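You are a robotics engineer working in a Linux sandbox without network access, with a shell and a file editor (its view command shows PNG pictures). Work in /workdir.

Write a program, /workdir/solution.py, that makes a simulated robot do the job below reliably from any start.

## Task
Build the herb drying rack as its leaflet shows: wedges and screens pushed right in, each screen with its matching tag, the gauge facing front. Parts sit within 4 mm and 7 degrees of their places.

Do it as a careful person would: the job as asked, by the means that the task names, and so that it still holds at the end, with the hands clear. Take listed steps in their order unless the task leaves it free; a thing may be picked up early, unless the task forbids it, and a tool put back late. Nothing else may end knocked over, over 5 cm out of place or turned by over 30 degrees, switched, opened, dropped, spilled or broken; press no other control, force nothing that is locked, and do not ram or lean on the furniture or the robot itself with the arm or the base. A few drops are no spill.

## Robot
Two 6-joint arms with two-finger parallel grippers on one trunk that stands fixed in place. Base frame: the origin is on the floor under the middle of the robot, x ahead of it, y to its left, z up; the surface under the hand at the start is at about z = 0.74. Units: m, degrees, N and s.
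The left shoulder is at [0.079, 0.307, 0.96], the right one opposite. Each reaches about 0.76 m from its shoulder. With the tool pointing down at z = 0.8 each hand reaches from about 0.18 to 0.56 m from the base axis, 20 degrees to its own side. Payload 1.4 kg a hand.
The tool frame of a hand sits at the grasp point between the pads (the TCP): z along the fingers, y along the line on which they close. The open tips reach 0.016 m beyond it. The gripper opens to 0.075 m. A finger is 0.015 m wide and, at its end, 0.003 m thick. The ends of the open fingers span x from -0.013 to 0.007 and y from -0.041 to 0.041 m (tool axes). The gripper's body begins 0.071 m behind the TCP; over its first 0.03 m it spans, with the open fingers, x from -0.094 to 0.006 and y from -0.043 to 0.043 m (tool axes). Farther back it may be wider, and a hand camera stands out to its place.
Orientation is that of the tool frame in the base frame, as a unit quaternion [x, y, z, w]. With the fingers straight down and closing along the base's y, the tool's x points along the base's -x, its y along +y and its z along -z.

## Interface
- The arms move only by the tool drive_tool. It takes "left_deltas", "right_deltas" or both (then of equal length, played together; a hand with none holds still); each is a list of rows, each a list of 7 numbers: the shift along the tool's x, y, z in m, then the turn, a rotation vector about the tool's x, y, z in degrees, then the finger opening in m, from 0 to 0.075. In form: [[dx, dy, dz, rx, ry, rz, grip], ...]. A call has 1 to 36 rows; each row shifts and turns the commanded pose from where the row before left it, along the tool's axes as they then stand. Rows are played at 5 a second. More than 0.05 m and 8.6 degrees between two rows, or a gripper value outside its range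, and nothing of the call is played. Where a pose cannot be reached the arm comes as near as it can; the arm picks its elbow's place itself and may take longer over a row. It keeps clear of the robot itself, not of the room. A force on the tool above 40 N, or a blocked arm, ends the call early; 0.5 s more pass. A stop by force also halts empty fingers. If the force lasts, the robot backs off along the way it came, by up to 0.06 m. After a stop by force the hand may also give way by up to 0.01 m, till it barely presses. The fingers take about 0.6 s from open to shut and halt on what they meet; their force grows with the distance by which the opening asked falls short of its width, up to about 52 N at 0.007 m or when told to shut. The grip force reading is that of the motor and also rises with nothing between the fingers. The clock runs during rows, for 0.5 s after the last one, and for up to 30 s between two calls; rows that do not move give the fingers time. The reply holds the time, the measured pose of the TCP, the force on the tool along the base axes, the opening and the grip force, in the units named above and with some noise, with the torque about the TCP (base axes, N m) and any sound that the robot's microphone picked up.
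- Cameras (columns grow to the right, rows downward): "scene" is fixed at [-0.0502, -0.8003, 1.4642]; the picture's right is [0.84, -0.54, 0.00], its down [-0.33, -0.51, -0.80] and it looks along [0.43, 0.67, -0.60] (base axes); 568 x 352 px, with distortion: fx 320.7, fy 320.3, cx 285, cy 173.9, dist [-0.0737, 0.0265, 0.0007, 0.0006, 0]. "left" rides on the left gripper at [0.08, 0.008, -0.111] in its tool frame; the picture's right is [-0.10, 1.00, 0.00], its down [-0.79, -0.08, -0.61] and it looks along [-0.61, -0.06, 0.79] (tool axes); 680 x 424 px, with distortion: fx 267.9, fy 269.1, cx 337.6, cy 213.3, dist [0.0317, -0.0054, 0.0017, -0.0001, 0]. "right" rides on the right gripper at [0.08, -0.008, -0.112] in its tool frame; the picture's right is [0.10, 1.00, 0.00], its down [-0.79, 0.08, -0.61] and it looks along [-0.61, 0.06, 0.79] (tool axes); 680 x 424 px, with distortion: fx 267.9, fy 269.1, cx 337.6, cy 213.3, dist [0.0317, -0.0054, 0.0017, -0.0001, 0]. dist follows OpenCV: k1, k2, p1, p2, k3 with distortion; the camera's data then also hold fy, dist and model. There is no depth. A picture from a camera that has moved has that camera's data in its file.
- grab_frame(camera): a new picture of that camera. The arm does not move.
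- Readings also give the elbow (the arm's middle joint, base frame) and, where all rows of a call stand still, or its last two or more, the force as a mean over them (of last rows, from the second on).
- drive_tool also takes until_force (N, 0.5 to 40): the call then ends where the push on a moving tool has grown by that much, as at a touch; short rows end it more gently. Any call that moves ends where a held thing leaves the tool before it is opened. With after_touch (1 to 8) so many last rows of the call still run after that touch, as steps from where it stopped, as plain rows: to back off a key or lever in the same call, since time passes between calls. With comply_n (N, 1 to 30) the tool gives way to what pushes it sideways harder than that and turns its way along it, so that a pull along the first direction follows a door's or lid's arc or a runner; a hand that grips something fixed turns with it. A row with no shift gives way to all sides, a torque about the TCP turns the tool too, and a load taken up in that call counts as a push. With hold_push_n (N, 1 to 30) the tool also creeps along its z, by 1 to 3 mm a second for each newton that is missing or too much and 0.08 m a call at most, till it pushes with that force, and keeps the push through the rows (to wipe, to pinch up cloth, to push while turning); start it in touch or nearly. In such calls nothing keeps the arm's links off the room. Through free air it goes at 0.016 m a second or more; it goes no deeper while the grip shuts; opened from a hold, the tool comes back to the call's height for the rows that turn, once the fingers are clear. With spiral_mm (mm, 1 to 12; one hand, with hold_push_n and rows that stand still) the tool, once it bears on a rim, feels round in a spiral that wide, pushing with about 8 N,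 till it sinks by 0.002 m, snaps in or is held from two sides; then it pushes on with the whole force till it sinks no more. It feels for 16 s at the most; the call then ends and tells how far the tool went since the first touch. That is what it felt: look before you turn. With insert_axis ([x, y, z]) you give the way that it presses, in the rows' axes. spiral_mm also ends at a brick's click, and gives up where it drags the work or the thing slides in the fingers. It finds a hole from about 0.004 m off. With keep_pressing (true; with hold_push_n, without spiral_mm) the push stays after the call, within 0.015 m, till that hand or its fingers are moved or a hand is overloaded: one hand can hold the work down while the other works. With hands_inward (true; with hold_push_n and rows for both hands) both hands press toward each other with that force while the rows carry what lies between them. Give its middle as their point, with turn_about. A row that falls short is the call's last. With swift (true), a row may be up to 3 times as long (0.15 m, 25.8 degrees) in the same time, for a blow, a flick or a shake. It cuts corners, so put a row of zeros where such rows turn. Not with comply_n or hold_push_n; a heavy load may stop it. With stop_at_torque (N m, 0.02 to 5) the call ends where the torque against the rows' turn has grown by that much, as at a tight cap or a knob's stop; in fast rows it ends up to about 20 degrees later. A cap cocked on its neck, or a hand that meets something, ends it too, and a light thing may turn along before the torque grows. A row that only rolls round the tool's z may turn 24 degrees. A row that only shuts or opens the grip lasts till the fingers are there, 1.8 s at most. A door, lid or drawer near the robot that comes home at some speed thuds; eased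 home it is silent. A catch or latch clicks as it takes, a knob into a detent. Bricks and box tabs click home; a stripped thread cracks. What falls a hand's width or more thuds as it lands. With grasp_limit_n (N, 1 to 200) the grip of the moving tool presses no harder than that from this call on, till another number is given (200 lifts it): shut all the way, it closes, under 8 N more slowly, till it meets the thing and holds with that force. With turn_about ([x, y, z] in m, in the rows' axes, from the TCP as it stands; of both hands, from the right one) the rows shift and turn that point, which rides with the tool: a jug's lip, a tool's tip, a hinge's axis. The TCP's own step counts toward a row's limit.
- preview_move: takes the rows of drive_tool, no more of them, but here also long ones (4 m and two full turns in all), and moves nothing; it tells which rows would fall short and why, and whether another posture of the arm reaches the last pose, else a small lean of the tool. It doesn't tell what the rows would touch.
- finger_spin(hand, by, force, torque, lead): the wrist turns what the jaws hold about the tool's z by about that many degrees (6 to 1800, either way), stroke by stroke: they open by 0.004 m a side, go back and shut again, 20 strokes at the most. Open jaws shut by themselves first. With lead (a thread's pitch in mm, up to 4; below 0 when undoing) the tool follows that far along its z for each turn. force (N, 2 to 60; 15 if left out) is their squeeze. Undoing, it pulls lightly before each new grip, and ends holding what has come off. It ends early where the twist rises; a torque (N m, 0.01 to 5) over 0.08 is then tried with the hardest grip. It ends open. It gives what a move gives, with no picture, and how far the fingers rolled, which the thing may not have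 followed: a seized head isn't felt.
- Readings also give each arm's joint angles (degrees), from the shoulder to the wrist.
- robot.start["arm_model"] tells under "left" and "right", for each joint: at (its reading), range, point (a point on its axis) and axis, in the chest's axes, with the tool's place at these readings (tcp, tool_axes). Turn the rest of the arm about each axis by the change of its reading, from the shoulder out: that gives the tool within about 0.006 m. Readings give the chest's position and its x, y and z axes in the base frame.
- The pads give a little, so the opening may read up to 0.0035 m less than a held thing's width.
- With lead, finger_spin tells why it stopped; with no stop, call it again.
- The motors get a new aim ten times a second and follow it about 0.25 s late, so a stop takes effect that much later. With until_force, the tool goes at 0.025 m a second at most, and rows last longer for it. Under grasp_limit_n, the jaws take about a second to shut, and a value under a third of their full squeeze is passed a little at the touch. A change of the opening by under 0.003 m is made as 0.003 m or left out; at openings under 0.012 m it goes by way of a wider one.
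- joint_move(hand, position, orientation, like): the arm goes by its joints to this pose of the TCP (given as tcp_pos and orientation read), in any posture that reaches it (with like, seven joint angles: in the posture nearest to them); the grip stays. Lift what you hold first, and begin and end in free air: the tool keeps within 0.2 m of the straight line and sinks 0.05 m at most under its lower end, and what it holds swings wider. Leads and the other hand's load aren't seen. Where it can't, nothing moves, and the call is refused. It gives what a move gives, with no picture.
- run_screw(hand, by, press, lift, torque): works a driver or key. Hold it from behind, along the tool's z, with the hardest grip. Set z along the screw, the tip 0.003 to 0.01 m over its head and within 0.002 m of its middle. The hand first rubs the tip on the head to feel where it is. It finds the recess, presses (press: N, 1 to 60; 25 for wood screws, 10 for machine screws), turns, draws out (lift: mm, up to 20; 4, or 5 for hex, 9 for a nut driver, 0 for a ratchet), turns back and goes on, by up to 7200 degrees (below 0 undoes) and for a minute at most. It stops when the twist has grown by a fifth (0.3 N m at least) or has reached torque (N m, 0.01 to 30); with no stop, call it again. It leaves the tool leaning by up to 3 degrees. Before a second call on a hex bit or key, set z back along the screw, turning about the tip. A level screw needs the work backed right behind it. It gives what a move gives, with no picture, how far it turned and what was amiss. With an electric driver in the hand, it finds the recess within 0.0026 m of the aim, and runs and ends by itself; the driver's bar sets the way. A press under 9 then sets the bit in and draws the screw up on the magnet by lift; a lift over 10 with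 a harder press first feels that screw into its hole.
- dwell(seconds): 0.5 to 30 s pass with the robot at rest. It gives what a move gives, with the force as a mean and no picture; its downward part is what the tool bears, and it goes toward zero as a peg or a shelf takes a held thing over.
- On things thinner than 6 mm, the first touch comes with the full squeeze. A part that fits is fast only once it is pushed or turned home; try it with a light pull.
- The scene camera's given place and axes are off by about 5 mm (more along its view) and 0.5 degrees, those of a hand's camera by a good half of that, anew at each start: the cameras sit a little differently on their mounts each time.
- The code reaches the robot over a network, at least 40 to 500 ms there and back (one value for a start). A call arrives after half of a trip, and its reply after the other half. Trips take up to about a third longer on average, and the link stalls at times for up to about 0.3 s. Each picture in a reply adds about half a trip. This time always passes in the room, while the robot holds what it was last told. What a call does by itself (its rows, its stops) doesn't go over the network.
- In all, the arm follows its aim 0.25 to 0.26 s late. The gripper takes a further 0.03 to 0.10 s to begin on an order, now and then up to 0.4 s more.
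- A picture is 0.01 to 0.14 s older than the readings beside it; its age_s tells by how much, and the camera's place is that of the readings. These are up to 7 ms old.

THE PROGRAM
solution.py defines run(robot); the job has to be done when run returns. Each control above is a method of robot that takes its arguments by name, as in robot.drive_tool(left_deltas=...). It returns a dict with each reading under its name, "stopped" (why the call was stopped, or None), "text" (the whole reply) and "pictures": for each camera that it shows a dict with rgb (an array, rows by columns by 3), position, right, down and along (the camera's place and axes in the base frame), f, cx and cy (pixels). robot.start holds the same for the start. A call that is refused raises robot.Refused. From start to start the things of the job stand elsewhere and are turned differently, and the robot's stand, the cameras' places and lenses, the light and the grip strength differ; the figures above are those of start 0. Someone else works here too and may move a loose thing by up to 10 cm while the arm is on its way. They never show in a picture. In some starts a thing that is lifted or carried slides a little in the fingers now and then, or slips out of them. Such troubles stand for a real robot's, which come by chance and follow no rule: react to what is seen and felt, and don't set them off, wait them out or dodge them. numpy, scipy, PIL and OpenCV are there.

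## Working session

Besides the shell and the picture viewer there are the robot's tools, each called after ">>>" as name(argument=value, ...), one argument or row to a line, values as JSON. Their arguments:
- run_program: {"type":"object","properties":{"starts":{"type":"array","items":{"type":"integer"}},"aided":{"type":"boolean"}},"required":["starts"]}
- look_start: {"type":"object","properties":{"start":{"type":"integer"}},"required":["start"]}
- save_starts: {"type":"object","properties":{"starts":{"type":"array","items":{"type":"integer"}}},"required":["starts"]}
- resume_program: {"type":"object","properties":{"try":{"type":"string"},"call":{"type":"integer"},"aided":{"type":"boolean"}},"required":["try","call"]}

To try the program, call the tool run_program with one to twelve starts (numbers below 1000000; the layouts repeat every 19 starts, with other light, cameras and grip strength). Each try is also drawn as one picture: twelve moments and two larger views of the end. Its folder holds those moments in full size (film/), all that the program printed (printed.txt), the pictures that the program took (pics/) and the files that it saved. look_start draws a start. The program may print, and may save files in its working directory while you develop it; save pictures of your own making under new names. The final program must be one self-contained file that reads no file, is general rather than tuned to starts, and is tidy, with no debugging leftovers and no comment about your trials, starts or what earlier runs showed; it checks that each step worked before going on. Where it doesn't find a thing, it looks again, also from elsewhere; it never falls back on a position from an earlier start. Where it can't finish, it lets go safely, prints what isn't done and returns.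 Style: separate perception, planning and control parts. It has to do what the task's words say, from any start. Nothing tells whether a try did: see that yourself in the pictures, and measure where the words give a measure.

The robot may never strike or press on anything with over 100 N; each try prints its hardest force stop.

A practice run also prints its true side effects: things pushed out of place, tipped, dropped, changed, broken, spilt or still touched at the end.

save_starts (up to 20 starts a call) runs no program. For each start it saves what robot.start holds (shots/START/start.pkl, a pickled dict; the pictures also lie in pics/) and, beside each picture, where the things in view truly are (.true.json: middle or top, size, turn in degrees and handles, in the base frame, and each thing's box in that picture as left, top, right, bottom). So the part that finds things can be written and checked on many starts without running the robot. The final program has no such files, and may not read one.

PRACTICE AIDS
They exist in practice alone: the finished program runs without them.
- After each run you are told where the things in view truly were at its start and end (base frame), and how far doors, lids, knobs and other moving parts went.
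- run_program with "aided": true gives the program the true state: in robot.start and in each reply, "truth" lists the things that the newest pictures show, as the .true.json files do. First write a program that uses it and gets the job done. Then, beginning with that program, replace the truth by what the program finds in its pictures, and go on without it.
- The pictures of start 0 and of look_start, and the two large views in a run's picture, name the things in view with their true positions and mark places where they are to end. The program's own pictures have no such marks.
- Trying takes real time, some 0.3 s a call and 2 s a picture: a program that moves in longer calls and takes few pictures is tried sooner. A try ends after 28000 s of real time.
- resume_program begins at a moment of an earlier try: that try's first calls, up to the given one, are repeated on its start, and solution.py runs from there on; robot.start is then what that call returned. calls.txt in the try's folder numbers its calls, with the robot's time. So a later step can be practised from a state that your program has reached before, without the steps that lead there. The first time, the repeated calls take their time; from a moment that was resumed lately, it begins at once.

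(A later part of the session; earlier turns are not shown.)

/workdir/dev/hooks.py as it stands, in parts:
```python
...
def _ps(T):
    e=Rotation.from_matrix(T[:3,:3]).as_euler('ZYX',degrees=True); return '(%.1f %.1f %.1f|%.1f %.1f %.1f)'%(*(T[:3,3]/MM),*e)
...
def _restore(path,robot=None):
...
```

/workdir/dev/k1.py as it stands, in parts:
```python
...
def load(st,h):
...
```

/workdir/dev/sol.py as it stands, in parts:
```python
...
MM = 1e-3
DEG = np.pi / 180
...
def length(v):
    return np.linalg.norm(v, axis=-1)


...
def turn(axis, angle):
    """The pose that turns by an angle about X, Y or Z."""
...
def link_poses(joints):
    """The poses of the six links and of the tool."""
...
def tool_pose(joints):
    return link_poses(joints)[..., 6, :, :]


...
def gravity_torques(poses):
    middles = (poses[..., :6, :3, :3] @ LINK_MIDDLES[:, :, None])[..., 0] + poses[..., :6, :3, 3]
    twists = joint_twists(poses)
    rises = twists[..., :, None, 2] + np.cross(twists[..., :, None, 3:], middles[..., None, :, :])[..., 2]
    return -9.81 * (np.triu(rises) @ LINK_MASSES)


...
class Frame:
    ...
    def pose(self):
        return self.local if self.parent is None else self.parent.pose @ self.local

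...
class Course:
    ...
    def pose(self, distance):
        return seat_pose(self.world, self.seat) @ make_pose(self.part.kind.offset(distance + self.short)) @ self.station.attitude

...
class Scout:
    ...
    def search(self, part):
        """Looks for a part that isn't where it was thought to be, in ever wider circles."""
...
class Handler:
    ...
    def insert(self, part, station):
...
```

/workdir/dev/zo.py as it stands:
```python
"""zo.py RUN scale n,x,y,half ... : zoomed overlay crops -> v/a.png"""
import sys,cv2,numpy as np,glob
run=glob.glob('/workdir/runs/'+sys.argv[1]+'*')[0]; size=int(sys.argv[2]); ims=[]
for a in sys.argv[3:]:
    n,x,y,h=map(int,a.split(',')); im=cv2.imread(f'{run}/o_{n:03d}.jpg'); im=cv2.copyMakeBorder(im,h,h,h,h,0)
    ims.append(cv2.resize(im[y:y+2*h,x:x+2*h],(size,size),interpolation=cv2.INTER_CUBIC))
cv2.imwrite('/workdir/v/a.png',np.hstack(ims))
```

```bash
cd /workdir; sed -n 76,155p src/30_arm.py
```

```text
ROOT_ERROR_USUAL = twist_pose([0, 0, -1.3 * MM, 0, -1.05 * DEG, 0])
ROOT_ERROR_SPREAD = np.array([4 * MM, 4 * MM, 2.5 * MM, 0.2 * DEG, 0.4 * DEG, 0.1 * DEG])
CAMERA_ERROR_SPREAD = np.array([2.5 * MM] * 3 + [0.7 * DEG] * 3)


def joint_error_factors(joints, heading_drift):
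    """What the four rows of error terms are multiplied by; heading_drift is joint 1's last way."""
    torques = gravity_torques(link_poses(joints))
    slack = np.tanh(torques / 0.03)
    slack[..., 0] = heading_drift
    return np.stack([np.ones_like(torques), torques, slack, np.ones_like(torques)], -2)


# A finger's sections from the tip back, in the tool's axes: z, the back edge's x, and the thickness.
FINGER_SECTIONS = np.array([[16, -4, 2.5], [0, -19, 4.5], [-10, -28, 6.5], [-20, -38, 10], [-32, -50, 15.5],
                            [-41, -63, 19.5], [-48, -80, 22], [-52, -96, 23], [-70, -96, 28]]) * MM
FINGER_FRONT = 7 * MM
PAD_SPOTS = np.array([[-1, 0, 11], [-3, 0, 6], [-5, 0, 1]]) * MM
PAD = make_pose(PAD_SPOTS[1])
HAND_BODY = block((-96, 8), 84, (-90, -61))[0]


def finger_corners(sections):
    """Corners of the finger on the side of +y, with the hand shut."""
    return np.array([(x, y, z) for z, back, thickness in sections
                     for x in (FINGER_FRONT, back) for y in (0, thickness)])


def finger_points():
    points = []
    for z in np.array([16, 12, 8, 4, 0, -5, -10, -16, -22, -29, -36, -43, -48, -52, -61, -70]) * MM:
        back, thickness = (np.interp(-z, -FINGER_SECTIONS[:, 0], FINGER_SECTIONS[:, i]) for i in (1, 2))
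        count = min(2 + int((FINGER_FRONT - back) / (6 * MM)), 7)
        points += [(x, y, z) for x in np.linspace(FINGER_FRONT, back, count) for y in (0, thickness)]
        points += [(x, thickness / 2, z) for x in (FINGER_FRONT, back) if thickness > 8 * MM]
    return np.array(points)


FINGER_POINTS = finger_points()
FINGER_HULLS = [finger_corners(FINGER_SECTIONS[:4]), finger_corners(FINGER_SECTIONS[3:6]),
                finger_corners(FINGER_SECTIONS[5:])]


def sphere_row(start, end, count, radius):
    return np.column_stack([np.linspace(start, end, count), np.full(count, radius)]) * MM


# Spheres that cover the rest of the arm, as x, y, z and radius, by the index of their link.
ARM_SPHERES = {
    0: sphere_row((0, 0, -75), (15, 0, 0), 3, 55),
    1: sphere_row((0, 0, 50), (0, 0, 264), 6, 45),
    2: sphere_row((10, 0, 50), (245, 0, 60), 8, 38),
    3: np.vstack([sphere_row((25, 0, 0), (50, 0, 5), 2, 36), sphere_row((74, 0, 47), (74, 0, 70), 2, 36)]),
    6: np.vstack([*(sphere_row((-86, y, -78), (-3, y, -78), 6, 13) for y in (-32, -11, 11, 32)),
                  sphere_row((-44, 0, -105), (-44, 0, -175), 5, 31), sphere_row((-83, -9, -97), (-83, 9, -97), 2, 16),
                  sphere_row((-10, 0, -121), (70, 0, -121), 9, 9), sphere_row((88, -9, -121), (88, 9, -121), 2, 17)]),
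}
HAND_LUMPS = np.array([[0, 0, 4, 20], [-8, 0, -20, 34], [-10, 0, -65, 46], [-65, 0, -70, 46], [-44, 0, -125, 36],
                       [-44, 0, -170, 40], [30, 0, -121, 18], [82, 0, -121, 27]]) * MM
HAND_BODY_SPHERE = ARM_SPHERES[6][0, 3]
SPHERE_RADII = np.concatenate([spheres[:, 3] for spheres in ARM_SPHERES.values()])
SPHERE_LINKS = np.concatenate([np.full(len(spheres), link) for link, spheres in ARM_SPHERES.items()])


def sphere_centres(poses):
    return np.concatenate([transform(poses[..., link, :, :], spheres[:, :3])
                           for link, spheres in ARM_SPHERES.items()], -2)


def both_fingers(points, opening):
    """Points of one finger, placed on both fingers at an opening."""
    one = points + opening / 2 * Y
    return np.vstack([one, one * (1, -1, 1)])


def aimed_tool(position, yaw=0.0, pitch=0.0, roll=0.0):
    """A tool pose.  With no turn the fingers point down, and pitch raises them toward +x."""
    return make_pose(position) @ turn(Z, yaw) @ turn(Y, np.pi - np.asarray(pitch)) @ turn(Z, roll)
```

```bash
cd /workdir; grep -a "c71[89] \|c72[0-4] " runs/035_start2/log.txt | cut -c1-140; sed -n 705,712p runs/035_start2/calls.txt | cut -c1-200; sed -n 1,27p src/30_arm.py | grep -v '^$' | sed -n 4,16p; cat > dev/t24.py <<'E'
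import sys,pickle,glob
sys.path.insert(0,'/workdir/dev')
exec(open('/workdir/dev/sol.py').read()); exec(open('/workdir/dev/hooks.py').read())
rig=_restore(glob.glob('/workdir/runs/'+sys.argv[1])[0]); w=rig.world
for a in w.arms: print(a.side,a.joints/DEG,rig.orders[a].aim/DEG,_ps(a.pose@turn(Y,np.pi)),a.opening)
E
python3 dev/t24.py 035_start2/bad_158.pkl
```

```text
  302 c718      settle err [-3.7  3.  -2.3] trim [-0.2  0.8 -0.8  1.5  0.3 -0.2] f [-7.2, 5.8, -2.4] rem 11.7/12 side [-3.9  3.4 -0.1 -3.9  
  302 c719      glide err [-5.9  2.9 -3.8] trim [-0.2  0.8 -0.8  1.5  0.3 -0.2] f [-6.5, 4.2, -0.9] rem 5.2/12 side [-6.   4.  -0.1 -6.   4.
  302 c719    -> True
  302 c719   advance 
  302 c720      glide err [-7.5  2.1  2.6] trim [-0.2  0.8 -0.8  1.5  0.3 -0.2] f [2.3, -2.4, 5.3] rem 2.7/12 side [-7.5  3.3 -0.1 -7.5  3.3
  302 c721      stir err [-8.5  2.1  2.1] trim [-0.2  0.8 -0.8  1.5  0.3 -0.2] f [-0.7, 0.9, 2.5] rem 2.0/12 side [-8.9  3.1 -0.1 -9.   3.1 
  302 c722      glide err [-8.6  2.3  1.4] trim [-0.2  0.8 -0.8  1.5  0.3 -0.2] f [0.8, -1.1, 4.5] rem 1.4/12 side [-9.   3.3 -0.1 -9.   3.3
  302 c723      glide err [-8.5  2.6  1. ] trim [-0.2  0.8 -0.8  1.5  0.3 -0.2] f [-1.1, 0.3, 4.9] rem 0.9/12 side [-9.3  3.4 -0.1 -9.3  3.4
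  302 c724     relax err [-0.9 -0.3  2.6] trim [0. 0. 0. 0. 0. 0.] f [6.5, -4.1, 3.4] rem 3.6/12 side [-10.3   2.7  -0.  -10.3   2.7  -0. ]
705 1755.8 s drive_tool
706 1756.1 s grab_frame
707 1759.5 s grab_frame
708 1767.1 s drive_tool
709 1767.3 s grab_frame
710 1770.0 s drive_tool
711 1771.0 s drive_tool
712 1772.0 s drive_tool
# ==================================================================================================
SIDES = ("left", "right")
ARM_ROOTS = {"left": shift_mm(60, 300, 960), "right": shift_mm(60, -300, 960)}
LINKS = np.array([[0, 0, 0], [20, 0, 0], [0, 0, 264], [245, 0, 60], [74, 0, 0], [0, 0, 0]]) * MM
JOINT_AXES = np.array([Z, Y, Y, Y, Z, X])
JOINT_LIMITS = np.array([[-148, 148], [-88, 118], [-88, 85], [-88, 88], [-88, 88], [-118, 118]]) * DEG
WRIST_TO_TOOL = shift_mm(166.3, 0, -44.1) @ turn(Y, np.pi / 2)
FULL_OPENING = 75 * MM
def link_poses(joints):
    """The poses of the six links and of the tool."""
    pose, poses = np.eye(4), []
    for i in range(6):
        pose = pose @ make_pose(LINKS[i]) @ turn(JOINT_AXES[i], joints[..., i])
left [-36.1  45.3 -45.7  74.3 -18.2  44.5] [-36.1  46.2 -47.6  75.4 -18.2  44.3] (9.2 47.6 214.6|-89.1 -24.4 -0.1) 0.0031
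right [  5.7   1.8  52.7 -26.4  69.2 -45.8] [  6.5   1.8  53.8 -28.8  68.7 -44.3] (-40.3 -59.5 196.8|132.2 -67.6 -59.6) 0.0252
```

```bash
cd /workdir; python3 dev/zo.py 035_start2 700 162,700,330,150 163,520,330,200; ls runs/035_start2/film
```

```text
00_0s.png
01_56s.png
02_111s.png
03_200s.png
04_333s.png
05_534s.png
06_733s.png
07_962s.png
08_1188s.png
09_1467s.png
10_1806s.png
11_2195s.png
```

View /workdir/v/a.png

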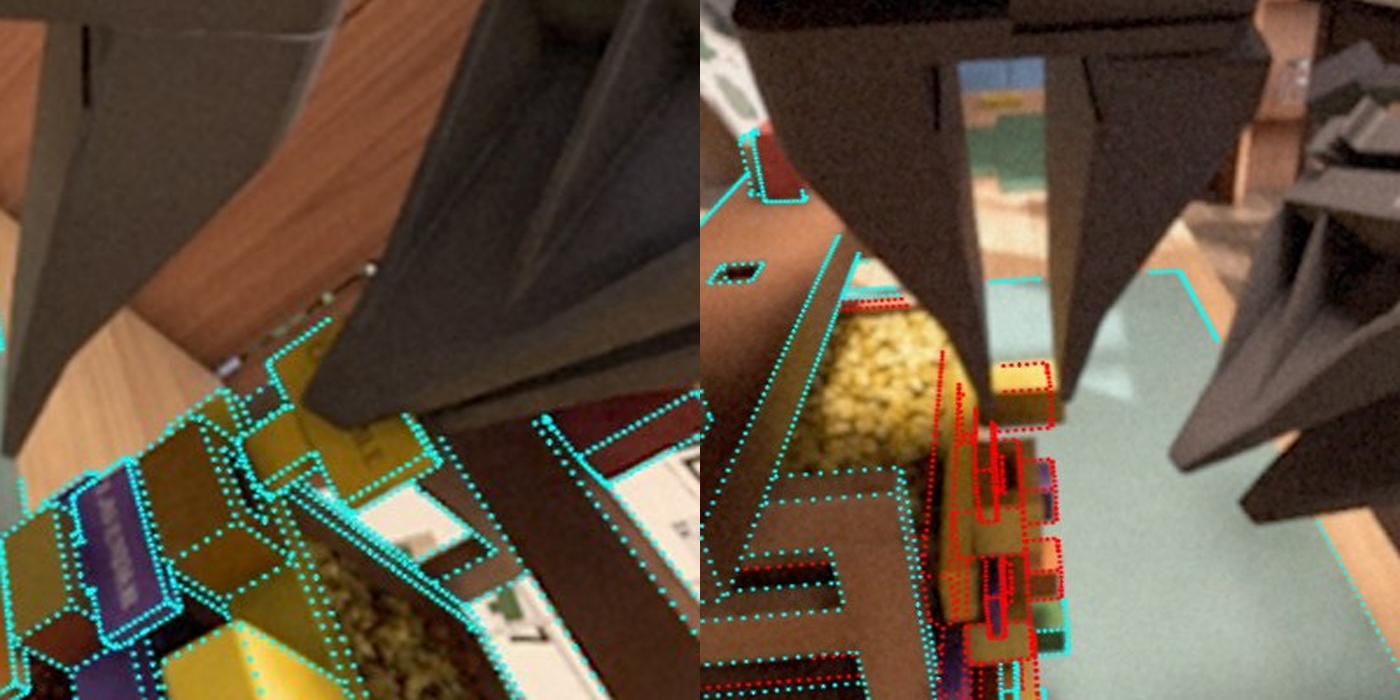

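```bash
cd /workdir; cat > dev/t25.py <<'E'
import sys,pickle,glob
exec(open('/workdir/dev/sol.py').read())
np.set_printoptions(precision=1,suppress=True,linewidth=220)
for run in sys.argv[1:]:
    rows={0:[],1:[]}
    for f in sorted(glob.glob(f'/workdir/runs/{run}/*.pkl')):
        if 'start.pkl' in f: continue
        d=pickle.load(open(f,'rb'))
        for i,(j,h,o,c,g) in enumerate(d['arms']):
            rows[i].append(np.r_[(c['aim']+c['lead']-j)/DEG,gravity_torques(link_poses(j)),j/DEG,d['calls']])
    for i in rows:
        r=np.array(rows[i]); r=r[np.unique(r[:,12:18].round(0),axis=0,return_index=True)[1]]; r=r[np.argsort(r[:,-1])]
        print(run,i,len(r),'mean',r[:,:6].mean(0),'min',r[:,:6].min(0),'max',r[:,:6].max(0))
        if run.endswith('2') and i==0:
            for x in r: print('  ',int(x[-1]),x[:6],x[7:10],x[12:18].round())
E
python3 dev/t25.py 035_start1 035_start2 035_start3 035_start6
```

```text
035_start1 0 28 mean [-0.  -0.3  1.1 -0.9 -0.  -0.1] min [-0.3 -4.2 -0.  -5.2 -0.5 -0.8] max [0.4 0.6 9.4 0.4 0.6 0.5]
035_start1 1 20 mean [-0.3 -1.2  0.4  1.1 -0.1 -0.7] min [-1.3 -2.8 -1.1 -1.3 -1.1 -6.7] max [0.4 0.1 2.9 9.4 0.5 0.3]
035_start2 0 23 mean [ 0.1  0.1 -0.6  0.5  0.1  0.1] min [-0.5 -0.8 -2.7 -1.1 -0.5 -0.5] max [0.4 1.5 0.3 1.7 0.7 0.7]
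   42 [-0.1 -0.   0.2  0.2  0.6 -0.5] [2.1 4.6 0.4] [-17. -20.  60.  35.  20. -56.]
   69 [-0.3 -0.1 -0.2  0.2  0.7 -0.4] [10.6  5.5  0.9] [-61.  43. -23.  24.  59. -40.]
   94 [ 0.1 -0.   0.1 -0.  -0.3  0. ] [9.7 5.2 0.5] [-18.  38. -24.  59.  -7.  -8.]
   161 [ 0.2 -0.8  0.2  0.4 -0.5  0.4] [10.3  5.4  0.7] [-25.  42. -35.  50. -44.  45.]
   181 [ 0.2 -0.3 -0.1  0.5  0.2 -0. ] [4.2 4.7 0.7] [ 11.  -4. -14.  80.   7. -12.]
   235 [-0.   0.3  0.1 -1.1  0.5  0.6] [9.1 3.3 1.2] [-55.  51.  25. -76.  56. -95.]
   316 [ 0.1  0.1 -0.6  0.4  0.   0.2] [8.8 5.2 0.7] [-36.  29. -34.  63.  33. -40.]
   361 [ 0.2 -0.7  0.3  0.1 -0.1  0.3] [7.8 4.5 0.7] [-51.  27.  24.  10.   9.  69.]
   387 [ 0.1  0.2 -0.8  0.5  0.1 -0.1] [4.2 4.7 0.7] [ 25.  -4. -13.  80. -16.  27.]
   395 [ 0.4 -0.1 -0.8  0.5 -0.1  0. ] [2.1 5.7 1. ] [  9. -30.  42.  28.  33. -23.]
   401 [ 0.1  0.2 -0.5  0.5  0.1  0.1] [9.8 4.8 0.7] [-14.  42.   0.  17. -31. -18.]
   408 [ 0.2 -0.2 -0.7  0.6  0.2  0.3] [4.4 5.  0.4] [ 17.  -5.  14.  68.   8. -26.]
   423 [ 0.1  0.4 -0.7  0.7 -0.   0.1] [10.9  4.5 -0.2] [-17.  61. -41.  82. -22. -59.]
   480 [ 0.2 -0.5 -0.3  1.  -0.2  0.1] [7.9 4.7 1. ] [-62.  26.  26. -11.  38.  66.]
   490 [-0.1 -0.5 -0.7  1.1  0.3  0.1] [4.2 3.6 0. ] [-0.  5. 50. 37. -5. 85.]
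   518 [-0.   0.3 -1.7  1.2  0.2  0.1] [10.8  4.9  0.2] [-42.  53. -42.  72.  -0.  42.]
   565 [-0.  -0.1 -0.6  0.5  0.   0.4] [8.  5.3 0.9] [-54.  21.  10.  21.   9.  45.]
   642 [-0.2 -0.3 -0.3  0.8  0.1  0.3] [5.6 3.4 1.3] [-44.  17.  60. -81.  -4.  56.]
   673 [-0.5  0.1 -0.6  0.7  0.5  0.1] [6.6 5.2 0.7] [-31.  11.  18.  35. -29.  96.]
   688 [-0.1  1.5 -2.7  1.7  0.5 -0.3] [10.2  5.   0.4] [-37.  45. -45.  74. -18.  45.]
   694 [-0.   1.  -2.   1.2  0.4 -0.4] [10.2  5.   0.4] [-36.  45. -46.  75. -18.  44.]
   700 [-0.   0.9 -1.8  1.1  0.  -0.2] [10.2  5.   0.4] [-36.  45. -46.  74. -18.  44.]
   849 [ 0.4  0.3 -0.2 -0.1 -0.4  0.7] [8.1 3.1 1.1] [-64.  43.  35. -53.  52.  34.]
035_start2 1 21 mean [ 0.3 -0.2  0.2 -0.1 -0.1  0.2] min [-0.1 -0.9 -0.6 -2.5 -0.7 -0.4] max [0.8 0.4 1.2 0.9 0.8 1.5]
035_start3 0 22 mean [ 0.2 -0.1 -0.   0.1 -0.3  0.5] min [-0.1 -0.9 -2.2 -1.5 -1.1 -0.3] max [0.5 0.7 0.9 2.5 0.4 1.2]
035_start3 1 21 mean [-0.3 -0.1 -0.   0.1  0.  -0.3] min [-0.7 -0.5 -0.6 -0.6 -0.6 -1.3] max [0.2 0.5 0.6 1.6 0.6 0.4]
035_start6 0 29 mean [ 0.   0.2 -0.  -0.2  0.1  0.1] min [-0.2 -0.6 -0.9 -0.8 -0.5 -0.3] max [0.4 0.9 0.9 0.9 0.7 0.5]
035_start6 1 23 mean [-0.1 -0.2  0.3 -0.2 -0.1  0. ] min [-0.9 -0.8 -0.8 -1.4 -0.6 -1.6] max [0.1 0.9 1.2 2.5 0.4 0.5]
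```

```bash
cd /workdir; cat > dev/t25.py <<'E'
import sys,pickle,glob
exec(open('/workdir/dev/sol.py').read())
np.set_printoptions(precision=0,suppress=True,linewidth=220)
for run in sys.argv[1:]:
    rows={0:[],1:[]}
    for f in sorted(glob.glob(f'/workdir/runs/{run}/*.pkl')):
        if 'start.pkl' in f: continue
        d=pickle.load(open(f,'rb'))
        for i,(j,h,o,c,g) in enumerate(d['arms']):
            A,B=tool_pose(c['aim']+c['lead']),tool_pose(j)
            rows[i].append(np.r_[(B-A)[:3,3]/MM,Rotation.from_matrix(B[:3,:3]@A[:3,:3].T).as_rotvec()/DEG,j/DEG,d['calls']])
    for i in rows:
        r=np.array(rows[i]); r=r[np.unique(r[:,6:12].round(-1),axis=0,return_index=True)[1]]; r=r[np.argsort(r[:,-1])]
        print(run,i,' '.join('%d:(%d %d %d|%.0f)'%(x[-1],*x[:3].round(),length(x[3:6])) for x in r))
E
python3 dev/t25.py 035_start1 035_start2 035_start3; grep -n joint_move runs/035_start[123]/calls.txt | cut -d/ -f2- | tr '\n' ';'; ./lb 035_start2 235 316 | grep -v ERR
```

```text
035_start1 0 43:(-1 -1 1|0) 70:(2 -2 -4|0) 102:(1 -2 -4|1) 133:(1 0 1|1) 202:(1 -2 2|0) 307:(1 -1 1|0) 396:(-1 0 -1|0) 428:(0 0 2|0) 456:(1 2 1|0) 499:(2 1 3|1) 533:(-1 1 2|0) 550:(1 0 3|0) 561:(0 0 4|1) 593:(1 0 -2|1) 600:(0 -1 4|0) 611:(0 0 4|0) 617:(0 0 2|0) 652:(2 0 4|0) 657:(1 0 3|0) 661:(2 1 5|1) 666:(2 0 5|0) 671:(0 0 5|0) 675:(1 1 5|0) 679:(2 2 4|0)
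035_start1 1 43:(0 0 0|0) 70:(0 1 -2|0) 102:(0 -1 -1|0) 133:(1 0 -1|1) 202:(3 1 -2|1) 307:(3 -1 0|0) 396:(2 -3 1|1) 428:(0 -1 -5|0) 456:(1 -2 -1|0) 499:(1 0 0|0) 550:(9 2 -10|1) 593:(8 4 -8|1) 611:(4 4 -3|1) 617:(4 4 -1|1) 623:(4 4 -6|1) 629:(4 5 -3|1) 635:(4 4 -3|1) 641:(4 6 -3|1) 647:(4 7 -5|1) 657:(10 2 -9|1)
035_start2 0 42:(1 -2 1|1) 69:(2 1 -3|1) 94:(0 0 0|0) 161:(1 -2 -6|1) 181:(3 -1 -2|0) 235:(0 -2 0|1) 316:(-1 -1 -2|0) 361:(-1 -1 -4|0) 387:(0 -1 -2|0) 395:(0 -2 -4|0) 401:(-1 -1 0|0) 408:(0 -2 -4|0) 423:(0 -1 0|0) 480:(-1 -1 -3|0) 490:(-2 -1 -4|0) 518:(-1 1 -5|0) 565:(-1 1 -4|0) 642:(0 1 0|0) 673:(1 2 -1|1) 688:(-2 0 0|1) 694:(-1 0 -1|1) 849:(-3 -1 1|1)
035_start2 1 42:(1 0 0|0) 69:(0 1 -2|1) 94:(1 -2 0|0) 161:(2 -2 -3|0) 181:(0 0 -2|1) 235:(2 -1 -2|0) 316:(3 -1 -2|0) 361:(3 -2 -2|0) 387:(0 -2 0|0) 423:(1 -2 -3|1) 490:(1 -3 1|0) 518:(1 -1 2|1) 565:(2 -2 -3|0) 642:(1 -1 0|0) 673:(3 -2 2|0) 688:(3 -2 0|0) 694:(3 -4 2|0) 700:(4 -4 2|0) 849:(8 -5 5|2)
035_start3 0 3:(-2 0 -1|1) 50:(0 0 2|0) 74:(0 -2 -3|0) 85:(-2 0 -1|1) 103:(-1 -2 2|0) 151:(0 1 1|0) 219:(1 0 1|1) 307:(-1 -1 0|0) 348:(0 1 -3|1) 374:(0 -2 1|0) 406:(0 -2 -4|0) 437:(-1 -2 0|0) 467:(0 -2 -1|1) 480:(-2 -2 2|1) 495:(0 -1 -4|1) 589:(0 0 0|1) 602:(-1 -1 0|0) 620:(0 -2 3|1) 655:(0 0 0|1) 703:(1 -2 -6|1) 753:(1 -3 -1|1) 781:(0 -3 -2|1)
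035_start3 1 3:(0 0 -1|1) 50:(0 1 -2|1) 74:(-1 1 -4|0) 103:(0 1 1|0) 151:(0 0 0|0) 219:(-2 2 -4|1) 307:(2 0 -1|0) 348:(-2 3 -3|1) 374:(0 2 1|0) 406:(-3 4 -1|1) 437:(-2 2 1|1) 467:(0 2 -1|0) 480:(-2 3 1|1) 495:(-2 3 2|1) 589:(-1 5 -3|1) 602:(0 5 -2|1) 620:(0 4 2|0) 655:(-1 2 2|0) 703:(0 3 0|1) 753:(-3 4 -1|1) 781:(-2 3 -1|1)
035_start1/calls.txt:314:314 732.7 s joint_move;035_start1/calls.txt:324:324 759.6 s joint_move;035_start1/calls.txt:335:335 789.3 s joint_move;035_start1/calls.txt:345:345 827.0 s joint_move;035_start1/calls.txt:366:366 894.0 s joint_move;c235 SEATED right wedge off (-1.7 0.3 0.2|-0.8 1.1 1.6)
c235 ==== STEP left wedge
c235 plan wedge r14 c2.08 (-158 -302 23|-133 1 -0) > (-92 -43 22|100 -0 0)
c258 plan wedge l14 c0.76 (-95 -32 24|-79 -50 -0) > (73 48 244|-90 -50 0) short 19
c283 SEATED left wedge off (-20.1 -0.5 -0.1|0.9 -0.9 -1.3)
c283 plan squeeze wedge l48 c0.99 (63 55 243|-0 -40 -0) > (64 65 243|-0 -40 0)
c316 SEATED left wedge off (-1.8 -0.2 0.4|-0.8 1.5 -0.5)
c316 ==== STEP nettle screen
c316 plan nettle screen r14 c0.91 (-133 -204 21|0 -20 -0) > (-21 0 69|-0 -20 -0) short 25
```

```bash
cd /workdir; sed -n 1,175p src/42_picture.py
```

```text
# ==================================================================================================
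# Perception: edges and colours in a picture
# ==================================================================================================

GAMMA = 2.2
DARK_FLOOR = (25 / 255) ** GAMMA
EDGE_BINS = 12
COLOUR_WEIGHT = 0.7
EVIDENCE_UNIT = 1 / 40
SIZE_DOUBT = 0.6            # pixels

# Each paint's hue in degrees and its saturation, each followed by its tolerance.
PAINTS = {
    "teal": (120, 65, 0.2, 0.17), "pine": (29, 9, 0.58, 0.2), "cherry": (22, 6, 0.62, 0.15),
    "walnut": (22, 6, 0.6, 0.15), "red": (7, 8, 0.72, 0.2), "brass": (36, 16, 0.85, 0.24),
    "dial": (40, 120, 0.1, 0.28), "nettle": (82, 31, 0.64, 0.3), "nettle bed": (78, 18, 0.7, 0.3),
    "calendula": (25, 8, 0.92, 0.19), "calendula bed": (25, 8, 0.95, 0.2), "lavender": (305, 48, 0.42, 0.22),
    "lavender bed": (295, 35, 0.42, 0.22), "chamomile": (44, 11, 0.8, 0.26), "chamomile bed": (42, 10, 0.72, 0.28),
}


class Lens:
    """A pinhole camera; pictures are straightened to fit it."""

    def __init__(self, data):
        self.height, self.width = data["rgb"].shape[:2]
        self.focal, self.middle = data["f"], np.array([data["cx"], data["cy"]])
        actual, ideal = (np.array([[data["f"], 0, data["cx"]], [0, fy, data["cy"]], [0, 0, 1]])
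                         for fy in (data.get("fy", data["f"]), data["f"]))
        self.maps = cv2.initUndistortRectifyMap(actual, np.array(data.get("dist", np.zeros(5)), float), None, ideal,
                                                (self.width, self.height), cv2.CV_32FC1)
        self.usable = cv2.erode(self.straighten(np.ones((self.height, self.width), np.float32)), np.ones((9, 9)),
                                borderValue=0) > 0.99

    def straighten(self, image):
        return cv2.remap(image, *self.maps, cv2.INTER_CUBIC)

    def pixels(self, points):
        """The pixels of points in the camera's axes."""
        return points[..., :2] / np.maximum(points[..., 2:], 1e-3) * self.focal + self.middle

    def cells(self, points, step=1):
        """The same as indices into a flattened image, which may be coarser by a step; points out of
        view land on the unusable border."""
        scale = np.float32(self.focal / step) / np.maximum(points[..., 2], np.float32(1e-3))
        columns, rows = (np.clip(points[..., axis] * scale + np.float32((self.middle[axis] + 0.5) / step), 0, size // step - 1)
                         .astype(np.int32) for axis, size in enumerate((self.width, self.height)))
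        return rows * (self.width // step) + columns

    def shows(self, points):
        return self.usable.take(self.cells(points)) & (points[..., 2] > 0.03)

    def rays(self, pixels):
        return np.concatenate([(pixels - self.middle) / self.focal, np.ones(pixels.shape[:-1] + (1,))], -1)


def colour_contrast(change):
    """One number for a relative change of the three colours, with weight on a change of hue."""
    grey = change.mean(-1, keepdims=True)
    return np.sqrt(grey[..., 0] ** 2 + 4 * ((change - grey) ** 2).sum(-1))


def edge_strength(contrast):
    return np.clip((contrast - 0.04) / 0.2, 0, 1)


def direction_bins(normal_u, normal_v):
    slopes = normal_v / (np.abs(normal_u) + np.float32(1e-12)) * np.sign(normal_u + np.float32(1e-20))
    return (np.arctan(slopes) * np.float32(EDGE_BINS / np.pi) + np.float32(EDGE_BINS + 0.5)).astype(np.int32) % EDGE_BINS


def map_step(sigma):
    """By how much a map with this blur may be coarser than the picture."""
    return 1 if sigma <= 2 else 2 if sigma <= 4 else 4


def coarser(image, step):
    size = image.shape[1] // step, image.shape[0] // step
    return cv2.resize(image[:size[1] * step, :size[0] * step].astype(np.float32), size, interpolation=cv2.INTER_AREA)


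def blurred(image, sigma, step):
    """A blurred copy of an image, coarser by a step."""
    working = map_step(sigma)
    result = cv2.GaussianBlur(coarser(image, working), (0, 0), sigma / working)
    return cv2.resize(result, (image.shape[1] // step, image.shape[0] // step))


def packed(evidence):
    return np.clip(np.rint(evidence / EVIDENCE_UNIT), -127, 127).astype(np.int8)


class Picture:
    """A hand camera's picture.  pose is where it was taken from, free marks what the arms don't hide."""

    def __init__(self, rgb, lens, arm, free):
        self.lens, self.arm, self.free = lens, arm, free
        self.light = np.maximum(lens.straighten((rgb.astype(np.float32) / 255) ** GAMMA), 0)
        self.pose = arm.camera.pose
        self.matched, self.fits = False, {}
        self._maps = {}

    def edge_offsets(self, pixels, normals, sigma):
        """How far across from each pixel the picture has an edge, and how sure that is (0 to 1)."""
        across = np.arange(-int(3 * sigma) - 2, int(3 * sigma) + 2.1, 0.5)
        along = np.linspace(-2, 2, 3)
        grid = (pixels[:, None, None] + across[:, None, None] * normals[:, None, None]
                + along[:, None] * (normals[:, ::-1] * (-1, 1))[:, None, None]).astype(np.float32)
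        grid = grid.reshape(len(pixels), -1, 2)
        profile = cv2.remap(self.light, grid, None, cv2.INTER_LINEAR, borderMode=cv2.BORDER_REPLICATE)
        profile = profile.reshape(len(pixels), len(across), len(along), 3).mean(2)
        level = profile.mean((1, 2), keepdims=True) + DARK_FLOOR
        contrast = colour_contrast((profile[:, 4:] - profile[:, :-4]) / level / GAMMA)
        before, here, after = contrast[:, :-2], contrast[:, 1:-1], contrast[:, 2:]
        peak = (here >= before) & (here > after)
        places = across[3:-3] + peak * 0.25 * (before - after) / np.minimum(before - 2 * here + after, -1e-9)
        weights = peak * edge_strength(here) * np.exp(-0.5 * (places / sigma) ** 2)
        total = weights.sum(1)
        return (weights * places).sum(1) / (total + 1e-9), total / (total + 0.15)

    def shows(self, points):
        """Whether points, in the board's frame, fall on free pixels."""
        return self.free.take(self.lens.cells(transform(invert(self.pose), points)))

    @cached_property
    def _thin_edges(self):
        """The pixels on thinned edges: their flat indices, strengths and directions."""
        logs = cv2.GaussianBlur(np.log(self.light + DARK_FLOOR) / GAMMA, (0, 0), 0.7)
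        grey = logs.mean(2, keepdims=True)
        channels = np.concatenate([grey, 2 * (logs - grey)], 2)
        du, dv = (cv2.Sobel(channels, cv2.CV_32F, *order, scale=0.3) for order in ((1, 0), (0, 1)))
        uu, vv, uv = (np.einsum("ijk,ijk->ij", a, b) for a, b in ((du, du), (dv, dv), (du, dv)))
        contrast, angle = np.sqrt(np.hypot(uu - vv, 2 * uv)), 0.5 * np.arctan2(2 * uv, uu - vv)
        rows, columns = np.indices(angle.shape, np.float32)
        strength = edge_strength(contrast) * self.free
        for sign in (1, -1):
            beside = cv2.remap(contrast, columns + sign * np.cos(angle), rows + sign * np.sin(angle), cv2.INTER_LINEAR)
            strength[contrast < beside] = 0
        indices = np.flatnonzero(strength)
        return indices, strength.take(indices), angle.take(indices)

    def edge_evidence(self, bins, points, sigma):
        """For points in the camera's axes, the log odds of an edge of some direction near each,
        against the clutter around."""
        step = map_step(sigma)
        if sigma not in self._maps:
            indices, strength, angle = self._thin_edges
            floor, free, edges, maps = 0.03 / sigma, coarser(self.free, step) > 0.9, np.zeros(self.free.shape, np.float32), []
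            for direction in np.arange(EDGE_BINS) * np.pi / EDGE_BINS:
                edges.put(indices, strength * np.exp(11 * (np.cos(2 * (angle - direction)) - 1)))
                near, around = blurred(edges, sigma, step), blurred(edges, 8 + 3 * sigma, step)
                maps.append(packed(np.log((floor + near) / (floor + around)) * free))
            self._maps[sigma] = np.array(maps)
        maps = self._maps[sigma]
        return maps.take(bins * maps[0].size + self.lens.cells(points, step)) * np.float32(EVIDENCE_UNIT)

    @cached_property
    def _hsv(self):
        return cv2.cvtColor(coarser(self.light, 2) ** np.float32(1 / GAMMA), cv2.COLOR_RGB2HSV)

    def paint_evidence(self, paint, points, sigma, spot=False):
        """For points in the camera's axes, from -1 to 1, whether they have a paint's colour.  For a
        mere spot of it, wide stretches of that colour count for little."""
        step, key = max(2, map_step(sigma)), (paint, sigma, spot)
        if key not in self._maps:
            hue, hue_tolerance, saturation, saturation_tolerance = PAINTS[paint]
            hues, saturations, values = cv2.split(self._hsv)
            off = np.square(np.square(((hues - hue + 180) % 360 - 180) / hue_tolerance))
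            off += np.square(np.square((saturations - saturation) / saturation_tolerance))
            evidence = (2 / (1 + off) - 1) * np.clip((values - 0.03) / 0.07, 0, 1) * coarser(self.free, 2)
            evidence[(evidence < 0) & (values > 0.97)] *= 0.2
            if spot:
                evidence -= np.clip(1.5 * blurred(np.maximum(evidence, 0), 16, 1) - 0.4, 0, 1) * (evidence > 0)
            self._maps[key] = packed(blurred(evidence, sigma / 2, step // 2) * (coarser(self.free, step) > 0.9))
        return self._maps[key].take(self.lens.cells(points, step)) * np.float32(EVIDENCE_UNIT)
```

```bash
cd /workdir; cat > dev/t26.py <<'E'
"""per insertion: settle side error, calls, stirs"""
import sys,re,glob,numpy as np
for run in sorted(glob.glob('/workdir/runs/'+sys.argv[1]+'*')):
    out=[];part=None;seek=None
    for l in open(run+'/log.txt',errors='ignore'):
        w=l.split()
        if len(w)<3 or not w[1].startswith('c'): continue
        if w[2]=='insert': part=w[3][:3]+w[-1][0]
        if w[2]=='seek': seek=int(w[1][1:]); out.append(part)
        elif w[2]=='settle' and seek is not None and 'side' in l:
            s=np.array(l.split('side')[1].strip(' []\n').split(),float).reshape(-1,3); r=re.search(r'rem (\S+)/(\S+)',l)
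            out[-1]+=' %d/%.1f/%+.0f'%(int(w[1][1:])-seek,np.linalg.norm(s,axis=1).max(),float(r[1])-float(r[2])); seek=None
        elif w[2]=='stir' and out: out[-1]+='s'
        elif w[2]=='advance' and out: out[-1]+='>'
    print(run.split('/')[-1],' | '.join(out))
E
python3 dev/t26.py 035
```

```text
035_start1 sidf 2/0.2/+1> | sidf 9/1.5/+1> | topb 3/0.7/+1> | wedw 5/0.8/+2> | wedw 9/0.4/+2> | nets 4/0.5/+2> | nett 6/0.6/+1s> | cals 2/0.9/+2> | calt 5/0.7/+2>> | lavs 3/0.8/+1>> | lavt 9/2.6/+4ss>
035_start2 sidf 5/0.7/+2> | sidf 3/0.4/+2> | topb 8/0.7/+3s>ssssss | wedw 3/0.7/+2> | wedw 1/1.7/+4> | nets 2/0.3/+1>> | nett 3/0.7/+1> | cals 9/1.2/+2>> | calt 9/1.8/-0> | lavs 3/0.7/+2>> | lavt 6/0.7/+1> | chas 2/0.6/+2> | chat 9/5.2/-0>s>ssssss
035_start3 sidf 2/0.4/+3> | sidf 7/0.6/+2> | topb 9/1.2/-3> | wedw 2/1.0/+3> | wedw 4/0.5/+1>s | nets 9/1.9/+2> | nett 3/0.5/+1> | cals 4/0.7/+2> | calt 4/0.6/+2> | lavs 3/1.0/+2> | lavt 4/0.5/+0> | chas 9/1.3/+1> | chat 6/0.2/+3s> | gaug 4/0.7/+1>>
035_start6 sidf 9/0.7/+6> | sidf 3/0.5/+2> | topb 9/1.1/+4> | wedw 1/1.6/+3> | wedw 9/0.5/+3> | nets 3/0.6/+2>> | nett 6/0.3/+0s> | cals 3/0.8/+2>>
```

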